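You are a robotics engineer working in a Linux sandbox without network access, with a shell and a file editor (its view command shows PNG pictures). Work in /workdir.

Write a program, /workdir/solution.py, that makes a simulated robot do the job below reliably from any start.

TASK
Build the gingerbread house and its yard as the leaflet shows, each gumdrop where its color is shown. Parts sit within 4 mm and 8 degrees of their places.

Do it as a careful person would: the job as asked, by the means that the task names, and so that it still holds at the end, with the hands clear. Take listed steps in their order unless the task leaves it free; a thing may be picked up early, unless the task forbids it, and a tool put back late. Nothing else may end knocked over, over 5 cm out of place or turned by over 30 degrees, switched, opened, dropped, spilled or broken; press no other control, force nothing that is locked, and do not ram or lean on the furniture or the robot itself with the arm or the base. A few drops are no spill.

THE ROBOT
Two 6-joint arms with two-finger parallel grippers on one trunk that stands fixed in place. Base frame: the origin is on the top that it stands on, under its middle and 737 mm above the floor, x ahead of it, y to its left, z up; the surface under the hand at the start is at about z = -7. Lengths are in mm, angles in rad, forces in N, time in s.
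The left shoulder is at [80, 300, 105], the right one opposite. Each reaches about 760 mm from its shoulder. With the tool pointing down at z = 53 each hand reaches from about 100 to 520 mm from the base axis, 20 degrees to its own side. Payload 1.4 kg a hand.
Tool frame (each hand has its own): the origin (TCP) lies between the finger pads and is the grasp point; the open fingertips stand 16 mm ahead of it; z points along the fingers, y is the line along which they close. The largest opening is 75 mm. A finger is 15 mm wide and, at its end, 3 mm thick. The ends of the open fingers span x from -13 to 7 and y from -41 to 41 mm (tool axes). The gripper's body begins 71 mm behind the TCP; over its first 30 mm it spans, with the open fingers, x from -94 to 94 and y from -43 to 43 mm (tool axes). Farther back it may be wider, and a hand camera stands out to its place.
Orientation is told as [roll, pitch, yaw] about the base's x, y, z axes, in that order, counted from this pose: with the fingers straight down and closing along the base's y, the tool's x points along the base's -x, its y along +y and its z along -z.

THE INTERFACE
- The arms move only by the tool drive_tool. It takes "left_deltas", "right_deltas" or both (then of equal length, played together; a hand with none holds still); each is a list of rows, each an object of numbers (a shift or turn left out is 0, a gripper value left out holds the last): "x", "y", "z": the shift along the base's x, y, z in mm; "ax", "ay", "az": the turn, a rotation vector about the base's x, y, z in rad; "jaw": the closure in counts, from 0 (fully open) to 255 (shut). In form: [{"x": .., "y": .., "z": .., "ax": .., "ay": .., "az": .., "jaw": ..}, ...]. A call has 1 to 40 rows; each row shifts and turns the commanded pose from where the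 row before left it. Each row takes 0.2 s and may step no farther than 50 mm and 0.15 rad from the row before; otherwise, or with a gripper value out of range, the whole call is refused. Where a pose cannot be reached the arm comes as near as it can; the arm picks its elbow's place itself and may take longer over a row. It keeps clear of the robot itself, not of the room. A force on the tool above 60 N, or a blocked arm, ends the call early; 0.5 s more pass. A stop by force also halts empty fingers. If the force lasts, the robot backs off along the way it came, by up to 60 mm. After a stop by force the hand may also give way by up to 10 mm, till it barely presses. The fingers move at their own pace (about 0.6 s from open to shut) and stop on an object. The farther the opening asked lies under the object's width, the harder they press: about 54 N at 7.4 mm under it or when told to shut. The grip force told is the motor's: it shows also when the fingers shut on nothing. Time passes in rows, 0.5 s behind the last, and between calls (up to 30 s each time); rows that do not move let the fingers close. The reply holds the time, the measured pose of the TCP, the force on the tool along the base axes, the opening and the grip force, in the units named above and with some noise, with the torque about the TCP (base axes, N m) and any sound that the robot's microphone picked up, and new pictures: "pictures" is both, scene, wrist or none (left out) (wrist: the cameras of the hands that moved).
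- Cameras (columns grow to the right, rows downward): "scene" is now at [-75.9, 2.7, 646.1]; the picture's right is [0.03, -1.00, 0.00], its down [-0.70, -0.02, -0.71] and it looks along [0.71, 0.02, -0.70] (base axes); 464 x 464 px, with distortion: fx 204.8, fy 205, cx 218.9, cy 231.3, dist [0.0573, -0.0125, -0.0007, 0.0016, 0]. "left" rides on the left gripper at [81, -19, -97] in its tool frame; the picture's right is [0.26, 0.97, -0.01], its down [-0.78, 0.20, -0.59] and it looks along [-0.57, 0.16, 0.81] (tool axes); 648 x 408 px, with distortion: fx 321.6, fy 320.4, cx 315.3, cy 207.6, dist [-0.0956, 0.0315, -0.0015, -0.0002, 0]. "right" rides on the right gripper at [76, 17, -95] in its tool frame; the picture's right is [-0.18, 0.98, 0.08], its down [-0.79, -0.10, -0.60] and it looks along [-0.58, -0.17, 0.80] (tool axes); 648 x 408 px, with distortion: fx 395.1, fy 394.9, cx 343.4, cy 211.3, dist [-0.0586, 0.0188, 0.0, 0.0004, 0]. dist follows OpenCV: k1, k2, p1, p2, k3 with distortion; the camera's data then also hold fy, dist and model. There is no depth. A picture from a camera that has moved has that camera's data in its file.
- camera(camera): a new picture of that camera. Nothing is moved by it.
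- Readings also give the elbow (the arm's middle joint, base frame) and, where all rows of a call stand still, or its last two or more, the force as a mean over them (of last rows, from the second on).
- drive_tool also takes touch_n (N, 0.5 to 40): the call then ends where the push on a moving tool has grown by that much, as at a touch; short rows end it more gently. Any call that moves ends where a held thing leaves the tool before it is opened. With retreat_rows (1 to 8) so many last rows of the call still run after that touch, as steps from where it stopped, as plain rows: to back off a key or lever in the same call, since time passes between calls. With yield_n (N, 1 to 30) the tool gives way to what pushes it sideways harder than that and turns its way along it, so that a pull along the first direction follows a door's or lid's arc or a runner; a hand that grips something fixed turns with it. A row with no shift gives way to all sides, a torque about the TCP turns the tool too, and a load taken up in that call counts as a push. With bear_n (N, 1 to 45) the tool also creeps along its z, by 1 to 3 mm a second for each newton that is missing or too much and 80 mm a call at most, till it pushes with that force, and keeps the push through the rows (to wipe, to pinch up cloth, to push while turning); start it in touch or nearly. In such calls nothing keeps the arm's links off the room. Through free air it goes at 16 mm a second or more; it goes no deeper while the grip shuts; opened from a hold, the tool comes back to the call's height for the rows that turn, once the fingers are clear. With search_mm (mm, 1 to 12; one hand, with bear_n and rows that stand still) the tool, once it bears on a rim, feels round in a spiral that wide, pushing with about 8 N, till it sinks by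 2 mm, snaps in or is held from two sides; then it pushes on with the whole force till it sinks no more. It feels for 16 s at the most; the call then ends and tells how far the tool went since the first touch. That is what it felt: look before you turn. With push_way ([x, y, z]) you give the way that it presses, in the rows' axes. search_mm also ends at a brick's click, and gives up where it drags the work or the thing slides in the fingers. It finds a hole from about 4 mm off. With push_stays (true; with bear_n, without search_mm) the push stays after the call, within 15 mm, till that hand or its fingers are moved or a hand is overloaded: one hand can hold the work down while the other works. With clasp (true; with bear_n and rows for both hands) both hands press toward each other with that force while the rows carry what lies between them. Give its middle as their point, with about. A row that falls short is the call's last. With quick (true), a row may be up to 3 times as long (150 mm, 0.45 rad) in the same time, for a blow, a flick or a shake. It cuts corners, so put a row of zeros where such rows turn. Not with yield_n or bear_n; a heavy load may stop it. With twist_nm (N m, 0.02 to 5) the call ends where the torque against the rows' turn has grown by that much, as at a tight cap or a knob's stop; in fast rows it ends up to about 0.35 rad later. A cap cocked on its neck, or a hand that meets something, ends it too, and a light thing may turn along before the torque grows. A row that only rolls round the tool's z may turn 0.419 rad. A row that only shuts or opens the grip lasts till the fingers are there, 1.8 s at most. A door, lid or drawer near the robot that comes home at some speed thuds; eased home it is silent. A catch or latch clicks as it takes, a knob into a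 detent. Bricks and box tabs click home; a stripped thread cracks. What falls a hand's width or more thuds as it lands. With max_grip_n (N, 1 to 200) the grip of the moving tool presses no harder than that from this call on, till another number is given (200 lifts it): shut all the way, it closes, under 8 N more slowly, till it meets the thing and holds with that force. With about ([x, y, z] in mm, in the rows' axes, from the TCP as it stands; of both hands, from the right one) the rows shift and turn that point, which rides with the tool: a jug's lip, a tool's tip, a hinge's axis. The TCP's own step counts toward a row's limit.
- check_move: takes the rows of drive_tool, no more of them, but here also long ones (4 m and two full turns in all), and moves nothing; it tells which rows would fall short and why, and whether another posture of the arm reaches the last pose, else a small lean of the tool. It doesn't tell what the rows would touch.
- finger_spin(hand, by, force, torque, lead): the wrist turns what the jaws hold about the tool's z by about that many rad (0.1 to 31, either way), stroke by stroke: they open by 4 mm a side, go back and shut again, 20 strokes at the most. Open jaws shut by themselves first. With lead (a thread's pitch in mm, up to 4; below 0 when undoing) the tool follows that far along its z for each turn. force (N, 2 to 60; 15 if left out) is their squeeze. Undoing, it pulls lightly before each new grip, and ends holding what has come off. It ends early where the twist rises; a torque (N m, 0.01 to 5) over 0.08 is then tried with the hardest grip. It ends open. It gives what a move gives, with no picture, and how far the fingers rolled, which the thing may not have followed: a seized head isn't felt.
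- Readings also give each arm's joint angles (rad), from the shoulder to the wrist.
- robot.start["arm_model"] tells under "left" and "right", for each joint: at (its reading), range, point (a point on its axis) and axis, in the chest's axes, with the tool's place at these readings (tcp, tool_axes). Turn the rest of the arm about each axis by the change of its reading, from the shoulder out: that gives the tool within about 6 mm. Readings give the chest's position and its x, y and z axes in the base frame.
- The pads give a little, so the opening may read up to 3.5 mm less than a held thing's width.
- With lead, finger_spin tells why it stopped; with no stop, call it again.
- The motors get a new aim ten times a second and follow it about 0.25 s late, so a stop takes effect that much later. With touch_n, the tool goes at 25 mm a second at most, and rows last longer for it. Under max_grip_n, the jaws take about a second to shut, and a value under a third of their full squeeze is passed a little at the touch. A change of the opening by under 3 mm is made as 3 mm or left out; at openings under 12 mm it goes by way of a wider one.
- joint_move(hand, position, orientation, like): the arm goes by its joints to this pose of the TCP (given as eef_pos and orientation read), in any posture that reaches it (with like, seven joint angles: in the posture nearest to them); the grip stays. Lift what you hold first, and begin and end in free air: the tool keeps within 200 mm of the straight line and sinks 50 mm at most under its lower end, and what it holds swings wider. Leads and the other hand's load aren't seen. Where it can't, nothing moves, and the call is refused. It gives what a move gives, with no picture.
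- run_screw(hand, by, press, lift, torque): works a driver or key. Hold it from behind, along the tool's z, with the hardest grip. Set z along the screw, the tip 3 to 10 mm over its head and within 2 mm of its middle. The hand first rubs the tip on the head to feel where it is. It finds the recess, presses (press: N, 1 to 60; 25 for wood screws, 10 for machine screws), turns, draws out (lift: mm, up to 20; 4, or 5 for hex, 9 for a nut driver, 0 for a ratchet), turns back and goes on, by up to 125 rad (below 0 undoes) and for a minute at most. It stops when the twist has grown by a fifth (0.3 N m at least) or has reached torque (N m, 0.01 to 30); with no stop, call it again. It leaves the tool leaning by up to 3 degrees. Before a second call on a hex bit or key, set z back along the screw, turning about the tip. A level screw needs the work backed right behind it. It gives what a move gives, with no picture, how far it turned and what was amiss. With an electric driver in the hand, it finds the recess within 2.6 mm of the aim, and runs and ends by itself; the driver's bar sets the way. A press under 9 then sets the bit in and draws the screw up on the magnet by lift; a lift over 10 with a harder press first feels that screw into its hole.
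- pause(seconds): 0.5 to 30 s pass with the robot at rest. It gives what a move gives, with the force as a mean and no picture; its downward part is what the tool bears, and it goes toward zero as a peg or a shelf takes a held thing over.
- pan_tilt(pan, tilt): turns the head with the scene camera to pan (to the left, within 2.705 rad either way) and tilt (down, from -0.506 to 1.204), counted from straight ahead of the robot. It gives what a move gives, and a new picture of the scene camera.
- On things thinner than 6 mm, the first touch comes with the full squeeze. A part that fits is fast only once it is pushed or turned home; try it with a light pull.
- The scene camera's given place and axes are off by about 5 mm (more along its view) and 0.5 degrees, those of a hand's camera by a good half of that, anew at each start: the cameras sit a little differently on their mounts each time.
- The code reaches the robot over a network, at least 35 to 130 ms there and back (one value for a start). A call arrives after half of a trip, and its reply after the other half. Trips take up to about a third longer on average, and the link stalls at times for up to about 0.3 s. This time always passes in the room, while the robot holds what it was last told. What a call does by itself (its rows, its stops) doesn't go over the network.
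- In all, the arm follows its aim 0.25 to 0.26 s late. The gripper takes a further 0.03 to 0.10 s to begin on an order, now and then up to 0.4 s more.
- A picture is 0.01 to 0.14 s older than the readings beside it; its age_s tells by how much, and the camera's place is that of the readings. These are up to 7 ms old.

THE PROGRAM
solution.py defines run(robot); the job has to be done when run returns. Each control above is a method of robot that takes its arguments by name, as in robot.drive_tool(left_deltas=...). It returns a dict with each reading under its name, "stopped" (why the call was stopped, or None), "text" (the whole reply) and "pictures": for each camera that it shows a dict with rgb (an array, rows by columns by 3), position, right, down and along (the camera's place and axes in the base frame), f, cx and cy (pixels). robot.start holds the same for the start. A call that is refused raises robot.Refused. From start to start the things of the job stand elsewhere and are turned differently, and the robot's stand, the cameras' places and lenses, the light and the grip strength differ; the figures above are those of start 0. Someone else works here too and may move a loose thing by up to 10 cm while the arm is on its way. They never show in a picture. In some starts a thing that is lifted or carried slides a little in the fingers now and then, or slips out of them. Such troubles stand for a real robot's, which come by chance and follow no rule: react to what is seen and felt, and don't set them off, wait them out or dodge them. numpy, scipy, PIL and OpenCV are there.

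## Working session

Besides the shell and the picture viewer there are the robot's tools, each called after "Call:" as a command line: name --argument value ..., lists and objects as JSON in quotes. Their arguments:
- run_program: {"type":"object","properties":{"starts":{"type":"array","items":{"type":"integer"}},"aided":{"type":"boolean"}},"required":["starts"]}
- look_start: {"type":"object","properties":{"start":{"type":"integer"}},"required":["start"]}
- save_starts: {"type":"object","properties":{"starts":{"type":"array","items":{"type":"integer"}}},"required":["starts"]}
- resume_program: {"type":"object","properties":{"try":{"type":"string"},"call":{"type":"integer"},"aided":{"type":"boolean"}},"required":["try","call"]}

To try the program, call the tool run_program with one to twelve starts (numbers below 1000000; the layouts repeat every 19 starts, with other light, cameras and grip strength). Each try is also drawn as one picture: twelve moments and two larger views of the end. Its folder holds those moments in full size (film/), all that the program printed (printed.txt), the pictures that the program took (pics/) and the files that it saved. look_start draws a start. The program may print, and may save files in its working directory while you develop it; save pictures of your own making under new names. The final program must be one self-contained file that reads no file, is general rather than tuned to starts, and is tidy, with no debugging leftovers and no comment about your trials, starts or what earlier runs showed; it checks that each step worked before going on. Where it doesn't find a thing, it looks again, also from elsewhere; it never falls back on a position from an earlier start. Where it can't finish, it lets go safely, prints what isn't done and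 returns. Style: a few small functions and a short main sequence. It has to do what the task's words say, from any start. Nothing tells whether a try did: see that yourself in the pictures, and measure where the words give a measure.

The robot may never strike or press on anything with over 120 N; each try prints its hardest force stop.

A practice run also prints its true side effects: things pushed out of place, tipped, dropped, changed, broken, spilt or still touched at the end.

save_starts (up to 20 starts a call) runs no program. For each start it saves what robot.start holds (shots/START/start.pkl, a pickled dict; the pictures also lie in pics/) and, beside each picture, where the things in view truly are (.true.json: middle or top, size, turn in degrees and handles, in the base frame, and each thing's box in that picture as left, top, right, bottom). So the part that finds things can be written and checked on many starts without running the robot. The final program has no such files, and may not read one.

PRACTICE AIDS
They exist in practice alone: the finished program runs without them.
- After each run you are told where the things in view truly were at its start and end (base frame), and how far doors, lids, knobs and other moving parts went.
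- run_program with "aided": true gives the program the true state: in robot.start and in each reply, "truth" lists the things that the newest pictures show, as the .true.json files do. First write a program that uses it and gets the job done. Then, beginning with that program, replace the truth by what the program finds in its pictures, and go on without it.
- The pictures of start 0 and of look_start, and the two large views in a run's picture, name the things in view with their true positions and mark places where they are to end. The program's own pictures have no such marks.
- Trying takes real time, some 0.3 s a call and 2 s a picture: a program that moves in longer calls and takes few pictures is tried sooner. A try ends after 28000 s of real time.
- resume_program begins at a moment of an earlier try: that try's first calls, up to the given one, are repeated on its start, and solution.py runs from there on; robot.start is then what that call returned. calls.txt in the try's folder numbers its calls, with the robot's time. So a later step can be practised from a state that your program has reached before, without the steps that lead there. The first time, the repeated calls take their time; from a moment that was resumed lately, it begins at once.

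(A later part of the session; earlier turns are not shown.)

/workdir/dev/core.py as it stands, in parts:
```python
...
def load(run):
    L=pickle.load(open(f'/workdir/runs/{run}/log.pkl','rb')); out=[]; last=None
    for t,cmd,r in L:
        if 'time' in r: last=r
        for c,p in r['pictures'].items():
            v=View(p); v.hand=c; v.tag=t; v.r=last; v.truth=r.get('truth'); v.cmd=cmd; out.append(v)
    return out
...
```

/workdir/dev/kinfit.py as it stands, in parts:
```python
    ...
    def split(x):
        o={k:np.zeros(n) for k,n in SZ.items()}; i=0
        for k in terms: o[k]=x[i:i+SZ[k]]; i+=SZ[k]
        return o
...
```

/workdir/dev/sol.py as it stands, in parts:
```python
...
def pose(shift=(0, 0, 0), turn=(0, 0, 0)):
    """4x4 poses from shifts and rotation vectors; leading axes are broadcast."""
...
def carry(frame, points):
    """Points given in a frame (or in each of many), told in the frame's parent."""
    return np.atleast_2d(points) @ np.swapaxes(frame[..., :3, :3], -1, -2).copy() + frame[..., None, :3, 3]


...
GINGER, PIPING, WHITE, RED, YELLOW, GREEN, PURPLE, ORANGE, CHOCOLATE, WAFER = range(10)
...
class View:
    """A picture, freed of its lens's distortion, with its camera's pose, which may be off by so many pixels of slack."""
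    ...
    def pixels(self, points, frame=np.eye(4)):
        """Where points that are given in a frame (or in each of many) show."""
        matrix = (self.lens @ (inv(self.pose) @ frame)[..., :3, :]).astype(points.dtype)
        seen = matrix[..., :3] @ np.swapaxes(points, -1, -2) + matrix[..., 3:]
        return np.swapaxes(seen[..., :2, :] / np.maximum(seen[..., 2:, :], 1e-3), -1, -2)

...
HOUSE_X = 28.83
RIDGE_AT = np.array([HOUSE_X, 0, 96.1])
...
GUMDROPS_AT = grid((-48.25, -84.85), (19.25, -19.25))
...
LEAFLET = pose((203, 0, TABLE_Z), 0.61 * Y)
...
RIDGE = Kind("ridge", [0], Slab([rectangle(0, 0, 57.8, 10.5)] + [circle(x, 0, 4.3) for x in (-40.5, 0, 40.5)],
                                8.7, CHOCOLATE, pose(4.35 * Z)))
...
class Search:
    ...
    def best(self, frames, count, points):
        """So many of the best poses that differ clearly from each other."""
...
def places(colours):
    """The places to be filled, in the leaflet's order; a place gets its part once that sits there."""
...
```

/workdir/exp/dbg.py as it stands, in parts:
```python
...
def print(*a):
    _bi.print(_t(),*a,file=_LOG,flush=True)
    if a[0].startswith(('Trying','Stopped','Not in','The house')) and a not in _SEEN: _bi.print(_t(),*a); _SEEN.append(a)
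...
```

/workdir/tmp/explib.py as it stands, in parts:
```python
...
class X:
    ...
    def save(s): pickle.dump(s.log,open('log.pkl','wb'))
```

View /workdir/tmp/a.png

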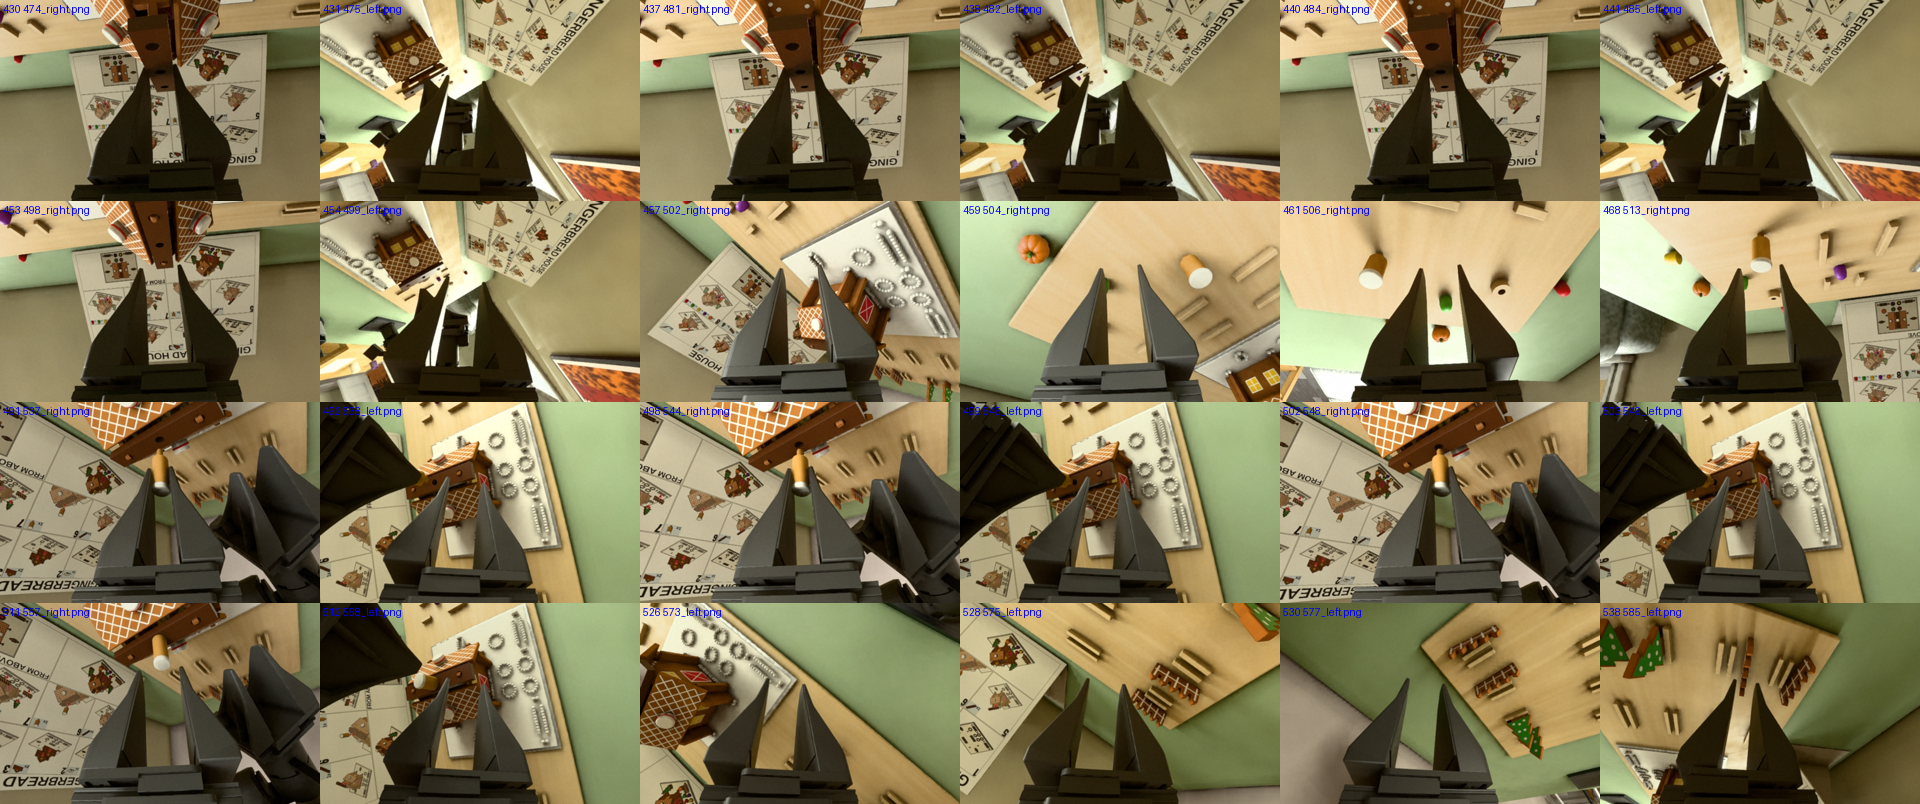

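```bash
cd /workdir && cat > tmp/measure.py <<'EOF'
import sys; sys.path.insert(0,'dev')
import numpy as np, sol
from sol import *
names="gable wall fence tree roof gable wall fence tree roof ridge chimney red green yellow purple".split()
E={
406:"387 -65 71 87;348 -24 49 176;232 24 33 86;340 -165 52 -94;350 -23 101 177;305 -61 71 87;344 -102 49 -3;223 -137 33 -94;353 38 52 -93;347 -103 101 177;347 -63 119 -3;347 -62 133 0;269 -40 26 0;267 -78 26 0;232 -37 26 0;230 -76 26 0",
411:"333 14 70 87;295 54 49 176;183 101 33 -94;288 -83 52 -94;292 -22 99 176;254 19 70 86;291 -22 49 176;173 -54 33 86;300 115 52 -94;296 55 99 176;294 18 117 176;294 18 130 0;218 40 26 0;217 1 26 0;183 42 26 0;180 4 26 0",
412:"261 6 69 87;301 42 48 177;189 87 32 -93;295 -92 50 -93;302 42 97 177;339 2 69 87;298 -34 48 177;182 -66 32 -93;304 101 50 -92;298 -34 97 177;300 5 114 177;300 5 128 0;225 27 26 0;224 -11 26 0;190 29 26 0;189 -8 26 0",
413:"295 -20 66 85;339 15 44 175;226 66 27 -96;326 -124 47 84;332 -63 95 175;376 -27 66 85;331 -63 44 175;210 -92 27 -95;345 77 47 -95;340 16 95 175;335 -24 113 174;335 -24 127 0;260 2 21 0;257 -36 21 0;224 5 21 0;220 -33 21 0",
414:"279 -11 68 90;320 27 46 -180;201 66 29 -90;320 -113 49 -90;320 -51 97 -180;360 -11 68 90;319 -51 46 -180;202 -93 29 -90;318 89 49 -90;320 28 97 -180;321 -10 115 0;322 -9 129 0;241 7 23 0;242 -32 23 0;205 7 23 0;205 -32 23 0",
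415:"321 5 71 96;357 48 49 -174;236 76 33 96;351 109 52 -84;366 -29 100 6;402 14 71 96;366 -29 49 -174;253 -82 33 96;372 -91 52 -84;358 49 100 -174;362 9 118 -174;362 10 132 0;283 20 26 0;287 -18 26 0;246 17 26 0;250 -21 26 0",
416:"383 -41 63 -90;344 -4 42 -1;232 37 26 -91;342 -138 45 89;345 -78 91 179;305 -40 63 -91;344 -77 42 -1;229 -115 26 89;346 55 45 -91;345 -3 91 -1;345 -40 108 -1;346 -40 121 0;270 -21 20 0;268 -58 20 0;234 -20 20 0;234 -57 20 0",
417:"411 -33 63 94;368 2 41 -176;249 35 25 94;379 -135 44 94;373 -75 92 4;331 -39 63 94;374 -74 41 4;261 -123 25 94;365 63 44 -86;369 3 92 -176;372 -36 110 4;372 -36 123 0;294 -22 19 0;296 -61 19 0;258 -24 19 0;259 -63 19 0",
418:"328 59 62 83;363 17 42 -7;263 142 26 83;356 -41 44 -97;362 17 90 -7;405 50 62 -97;370 90 42 173;246 -9 26 83;378 149 44 -97;371 91 90 -7;366 54 108 -6;367 55 120 0;295 80 20 0;291 44 20 0;260 85 20 0;257 47 20 0",
419:"272 26 66 89;314 65 44 179;193 109 27 -91;311 -79 47 -91;314 66 96 179;355 24 66 89;313 -15 44 179;190 -54 27 -91;315 128 47 -91;314 -15 96 179;315 25 115 179;315 26 129 0;233 46 20 0;234 6 20 0;196 47 20 0;196 7 20 0",
420:"400 -6 69 93;360 -48 46 -177;233 66 30 93;363 -112 49 93;360 -49 99 3;317 -10 69 93;356 31 46 -177;242 -96 30 -87;353 93 49 -87;356 32 99 -177;359 -8 117 -177;359 -7 131 0;278 6 23 0;279 -33 23 0;240 4 23 0;242 -35 23 0"}
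G=[(p.kind.name.split()[0],carry(p.goal,p.kind.middle)[0]) for p in places((RED,GREEN,YELLOW,PURPLE))]
for s,txt in E.items():
    T=np.array([r.split() for r in txt.split(';')],float); w=T[:,0]+1j*T[:,1]
    a=(w[10]-w[12:].mean())/(HOUSE_X-GUMDROPS_AT[:,0].mean()); b=w[10]-a*HOUSE_X
    M=np.array([min((g for n,g in G if n==nm),key=lambda g:abs(a*(g[0]+1j*g[1])+b-x)) for nm,x in zip(names,w)]); m=M[:,0]+1j*M[:,1]
    a,b=np.linalg.lstsq(np.c_[m,np.ones(16)],w,rcond=None)[0]
    dz=T[:,2]-abs(a)*M[:,2]; dz-=np.median(dz); d=np.hypot(abs(a*m+b-w),dz)
    yaw=abs((T[:11,3]-np.degrees(np.angle(a))+45)%90-45)
    print(s,'worst %.1f mm (%s), height %.1f mm, turn %.1f deg'%(d.max(),names[d.argmax()],abs(dz).max(),yaw.max()))
EOF
OMP_NUM_THREADS=1 python3 tmp/measure.py
python3 - <<'EOF'
import os
from PIL import Image, ImageDraw
sheet=Image.new('RGB',(1900,380+3*240))
for i,s in enumerate(range(411,416)):
    im=Image.open(f'runs/066_start{s}/film.png').convert('RGB').crop((1085,470,1161,546)).resize((380,380),Image.LANCZOS)
    ImageDraw.Draw(im).text((4,4),str(s),fill=(0,0,255)); sheet.paste(im,(380*i,0))
for i,s in enumerate(range(416,421)):
    d=f'runs/067_start{s}/pics'
    pics=sorted([f for f in os.listdir(d) if f.endswith('png')],key=lambda f:int(f.split('_')[0]))
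    sel=[p for p in pics if 'right' in p][-2:]+[p for p in pics if 'left' in p][-2:-1]
    for j,p in enumerate(sel):
        im=Image.open(f'{d}/{p}').convert('RGB').resize((380,240)); ImageDraw.Draw(im).text((4,4),f'{s} {p}',fill=(0,0,255)); sheet.paste(im,(380*i,380+240*j))
sheet.save('tmp/ends.png')
EOF
```

```text
406 worst 2.5 mm (roof), height 0.5 mm, turn 0.8 deg
411 worst 1.6 mm (ridge), height 0.6 mm, turn 0.6 deg
412 worst 1.0 mm (roof), height 0.6 mm, turn 0.9 deg
413 worst 1.5 mm (roof), height 0.5 mm, turn 0.7 deg
414 worst 3.2 mm (chimney), height 0.5 mm, turn 0.6 deg
415 worst 0.9 mm (roof), height 0.4 mm, turn 0.0 deg
416 worst 2.0 mm (chimney), height 0.7 mm, turn 1.0 deg
417 worst 1.3 mm (roof), height 0.4 mm, turn 0.0 deg
418 worst 1.3 mm (chimney), height 0.7 mm, turn 0.6 deg
419 worst 1.6 mm (chimney), height 0.5 mm, turn 0.0 deg
420 worst 1.8 mm (chimney), height 0.5 mm, turn 0.1 deg
```

View /workdir/tmp/ends.png

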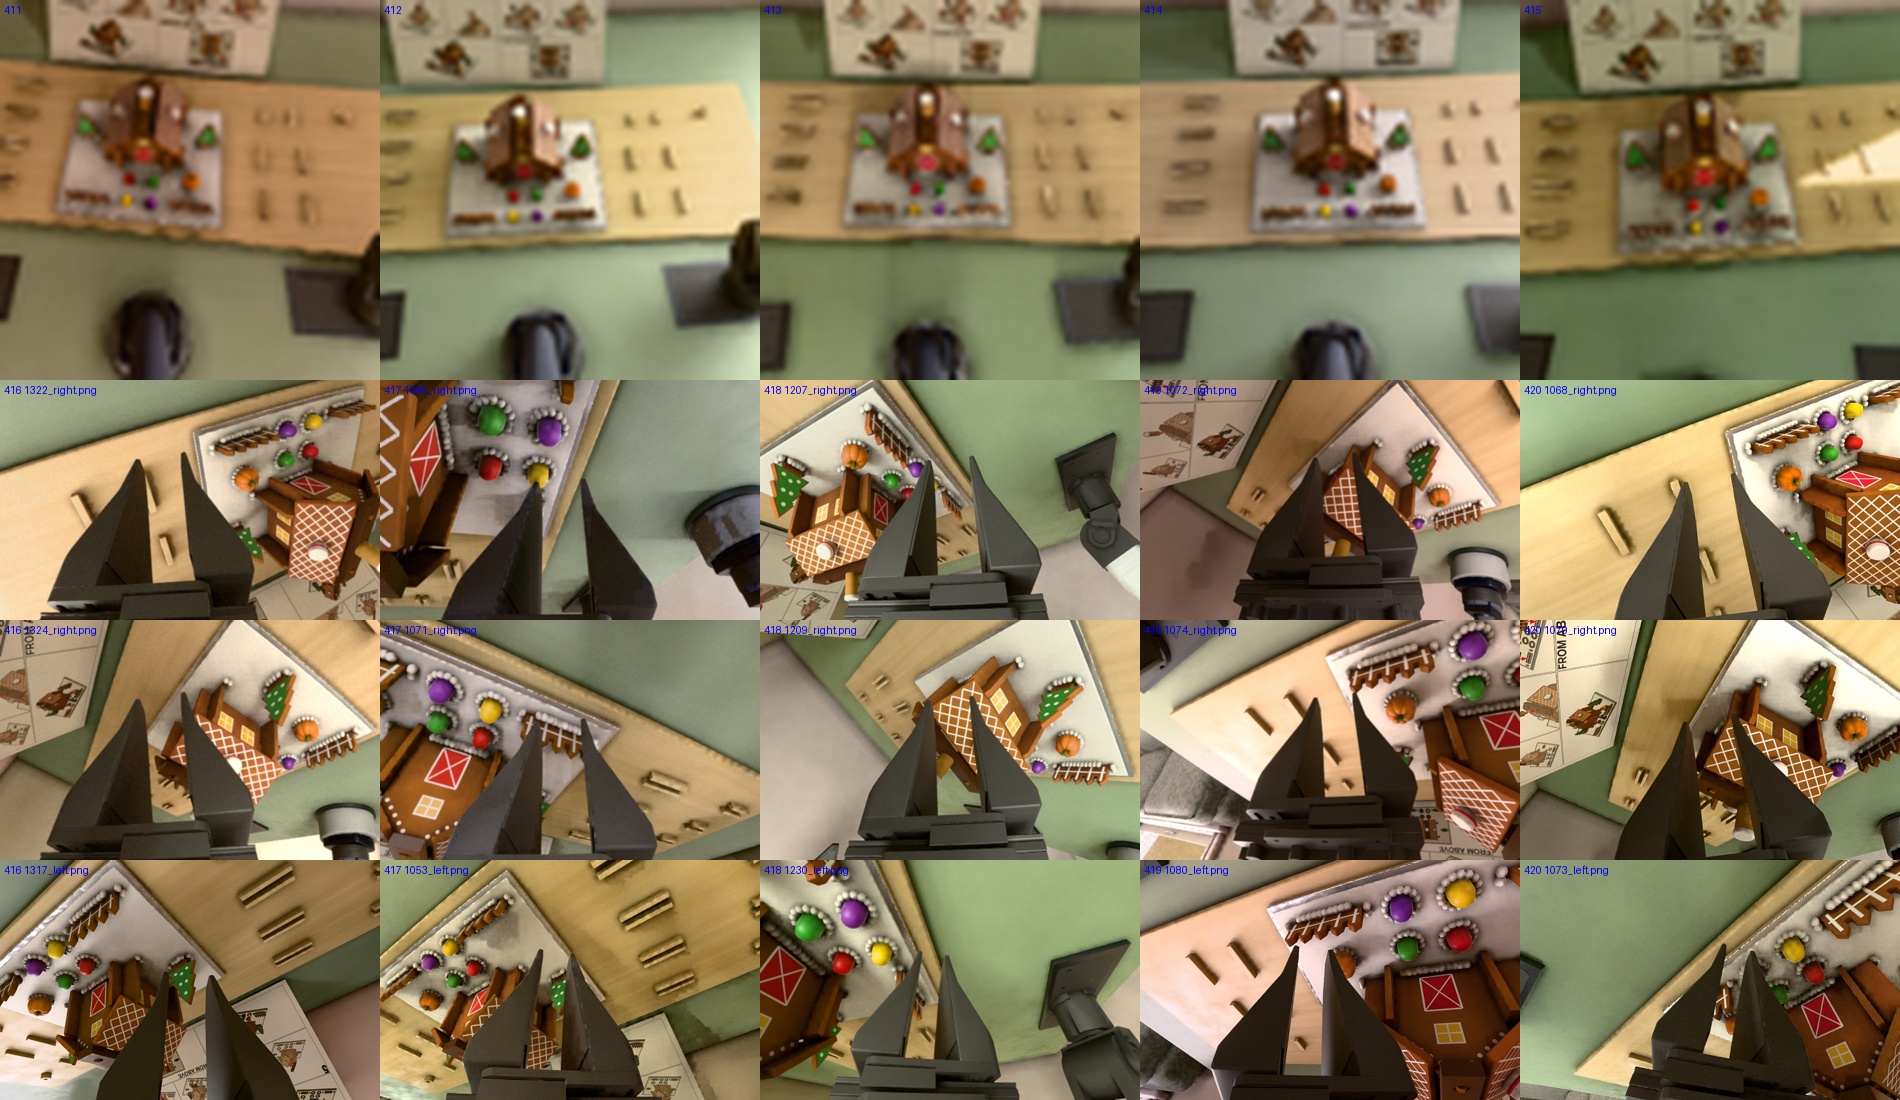

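```bash
cd /workdir && python3 - <<'EOF'
import os, json, numpy as np, cv2
from PIL import Image, ImageDraw
import sys; sys.path.insert(0,'dev')
from sol import *
ridge={416:(345,-40,108,-1),417:(372,-36,110,4),418:(366,54,108,-7),419:(315,25,115,-1),420:(359,-8,117,3)}
sheet=Image.new('RGB',(3*600,2*360))
for i,(s,(x,y,z,yaw)) in enumerate(ridge.items()):
    F=pose((x,y,z),np.radians(yaw)*Z)@pose(-RIDGE_AT-RIDGE.middle)@LEAFLET
    ys,zs=np.linspace(0,-200,600),np.linspace(110,-10,360)
    P=carry(F,np.stack(np.broadcast_arrays(0.0,ys[None],zs[:,None]),-1).reshape(-1,3))
    d=f'runs/067_start{s}/pics'; best=None
    for f in sorted([f for f in os.listdir(d) if f.endswith('png') and 'scene' not in f],key=lambda f:int(f.split('_')[0]))[18:60]:
        p=json.load(open(f'{d}/{f[:-4]}.json')); p['rgb']=np.array(Image.open(f'{d}/{f}').convert('RGB')); v=View(p)
        im=cv2.remap(v.rgb,np.float32(v.pixels(P)).reshape(360,600,2),None,cv2.INTER_CUBIC)
        score=(im.max(2)>70).mean()/np.sqrt(norm(v.eye-P.mean(0)))
        if best is None or score>best[0]: best=(score,im)
    im=Image.fromarray(np.uint8(255*(best[1]/255)**0.7)); ImageDraw.Draw(im).text((4,4),str(s),fill=(0,0,255)); sheet.paste(im,(i%3*600,i//3*360))
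sheet.save('tmp/leaf.png')
EOF
diff solution.py runs/067_start420/solution.py && echo "final file is the one that was run"; grep -n "^import\|^from" solution.py; grep -nE "open\(|pickle|truth|\.json|imwrite|np\.(load|save)|TODO|[Ss]tart [0-9]" solution.py || echo "no file access, truth or trial notes"; grep -n "print(" solution.py
```

```text
final file is the one that was run
7:import itertools
8:from collections import namedtuple
9:from contextlib import contextmanager, suppress
10:from functools import cached_property
11:from types import SimpleNamespace
13:import cv2
14:import numpy as np
15:from numpy.linalg import inv, norm
16:from scipy.linalg import block_diag
17:from scipy.spatial import KDTree
18:from scipy.spatial.distance import cdist
19:from scipy.spatial.transform import Rotation
no file access, truth or trial notes
2065:            print(f"Trying again: {trouble}.")
2085:        print(f"Stopped: {trouble}.")
2088:    print("Not in place: " + ", ".join(missing) + "." if missing else "The house and its yard are built.")
```

View /workdir/tmp/leaf.png

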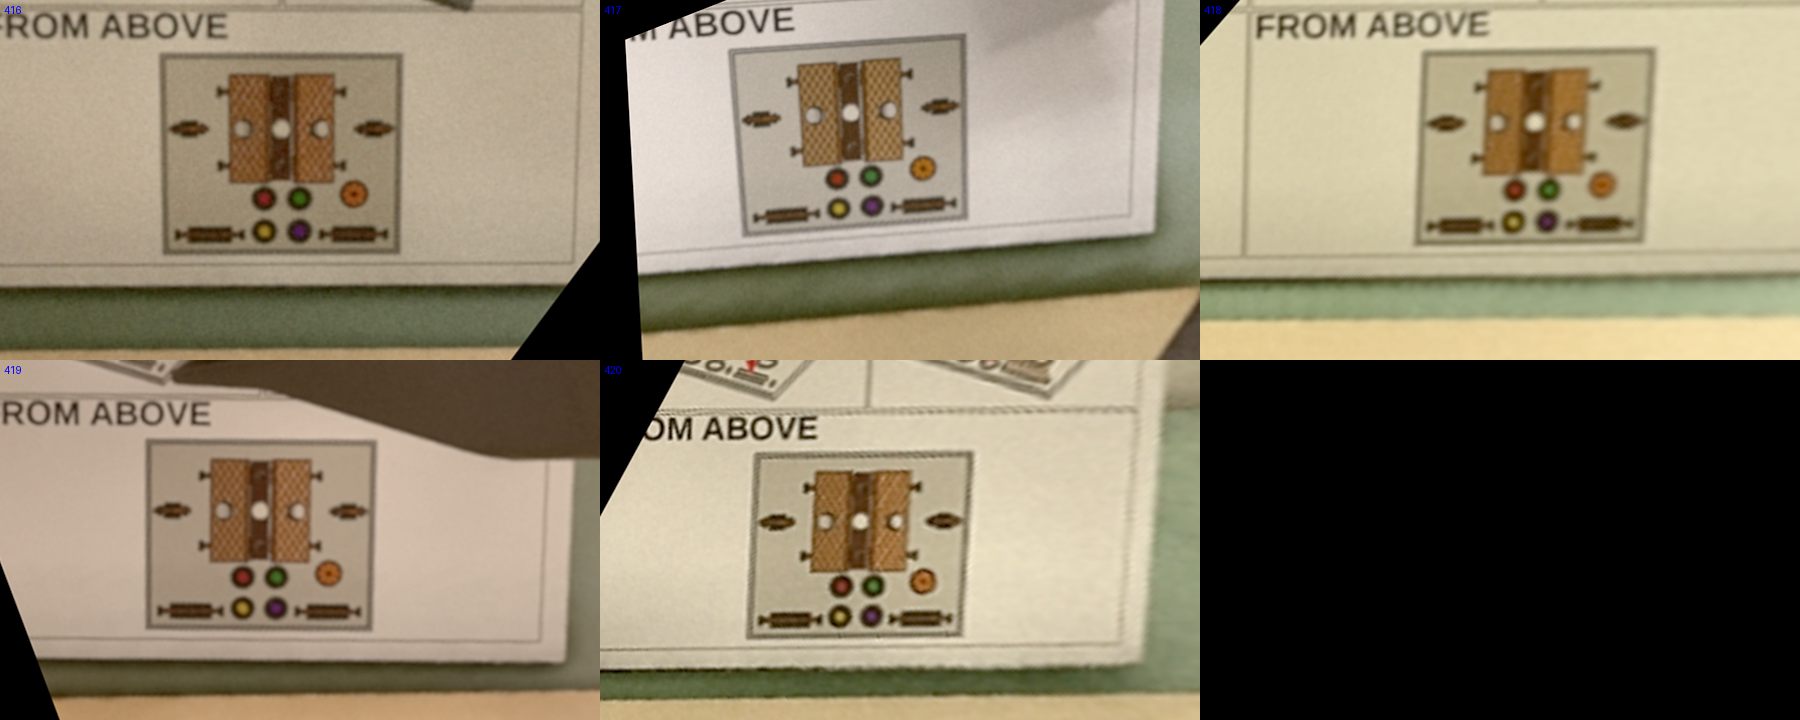

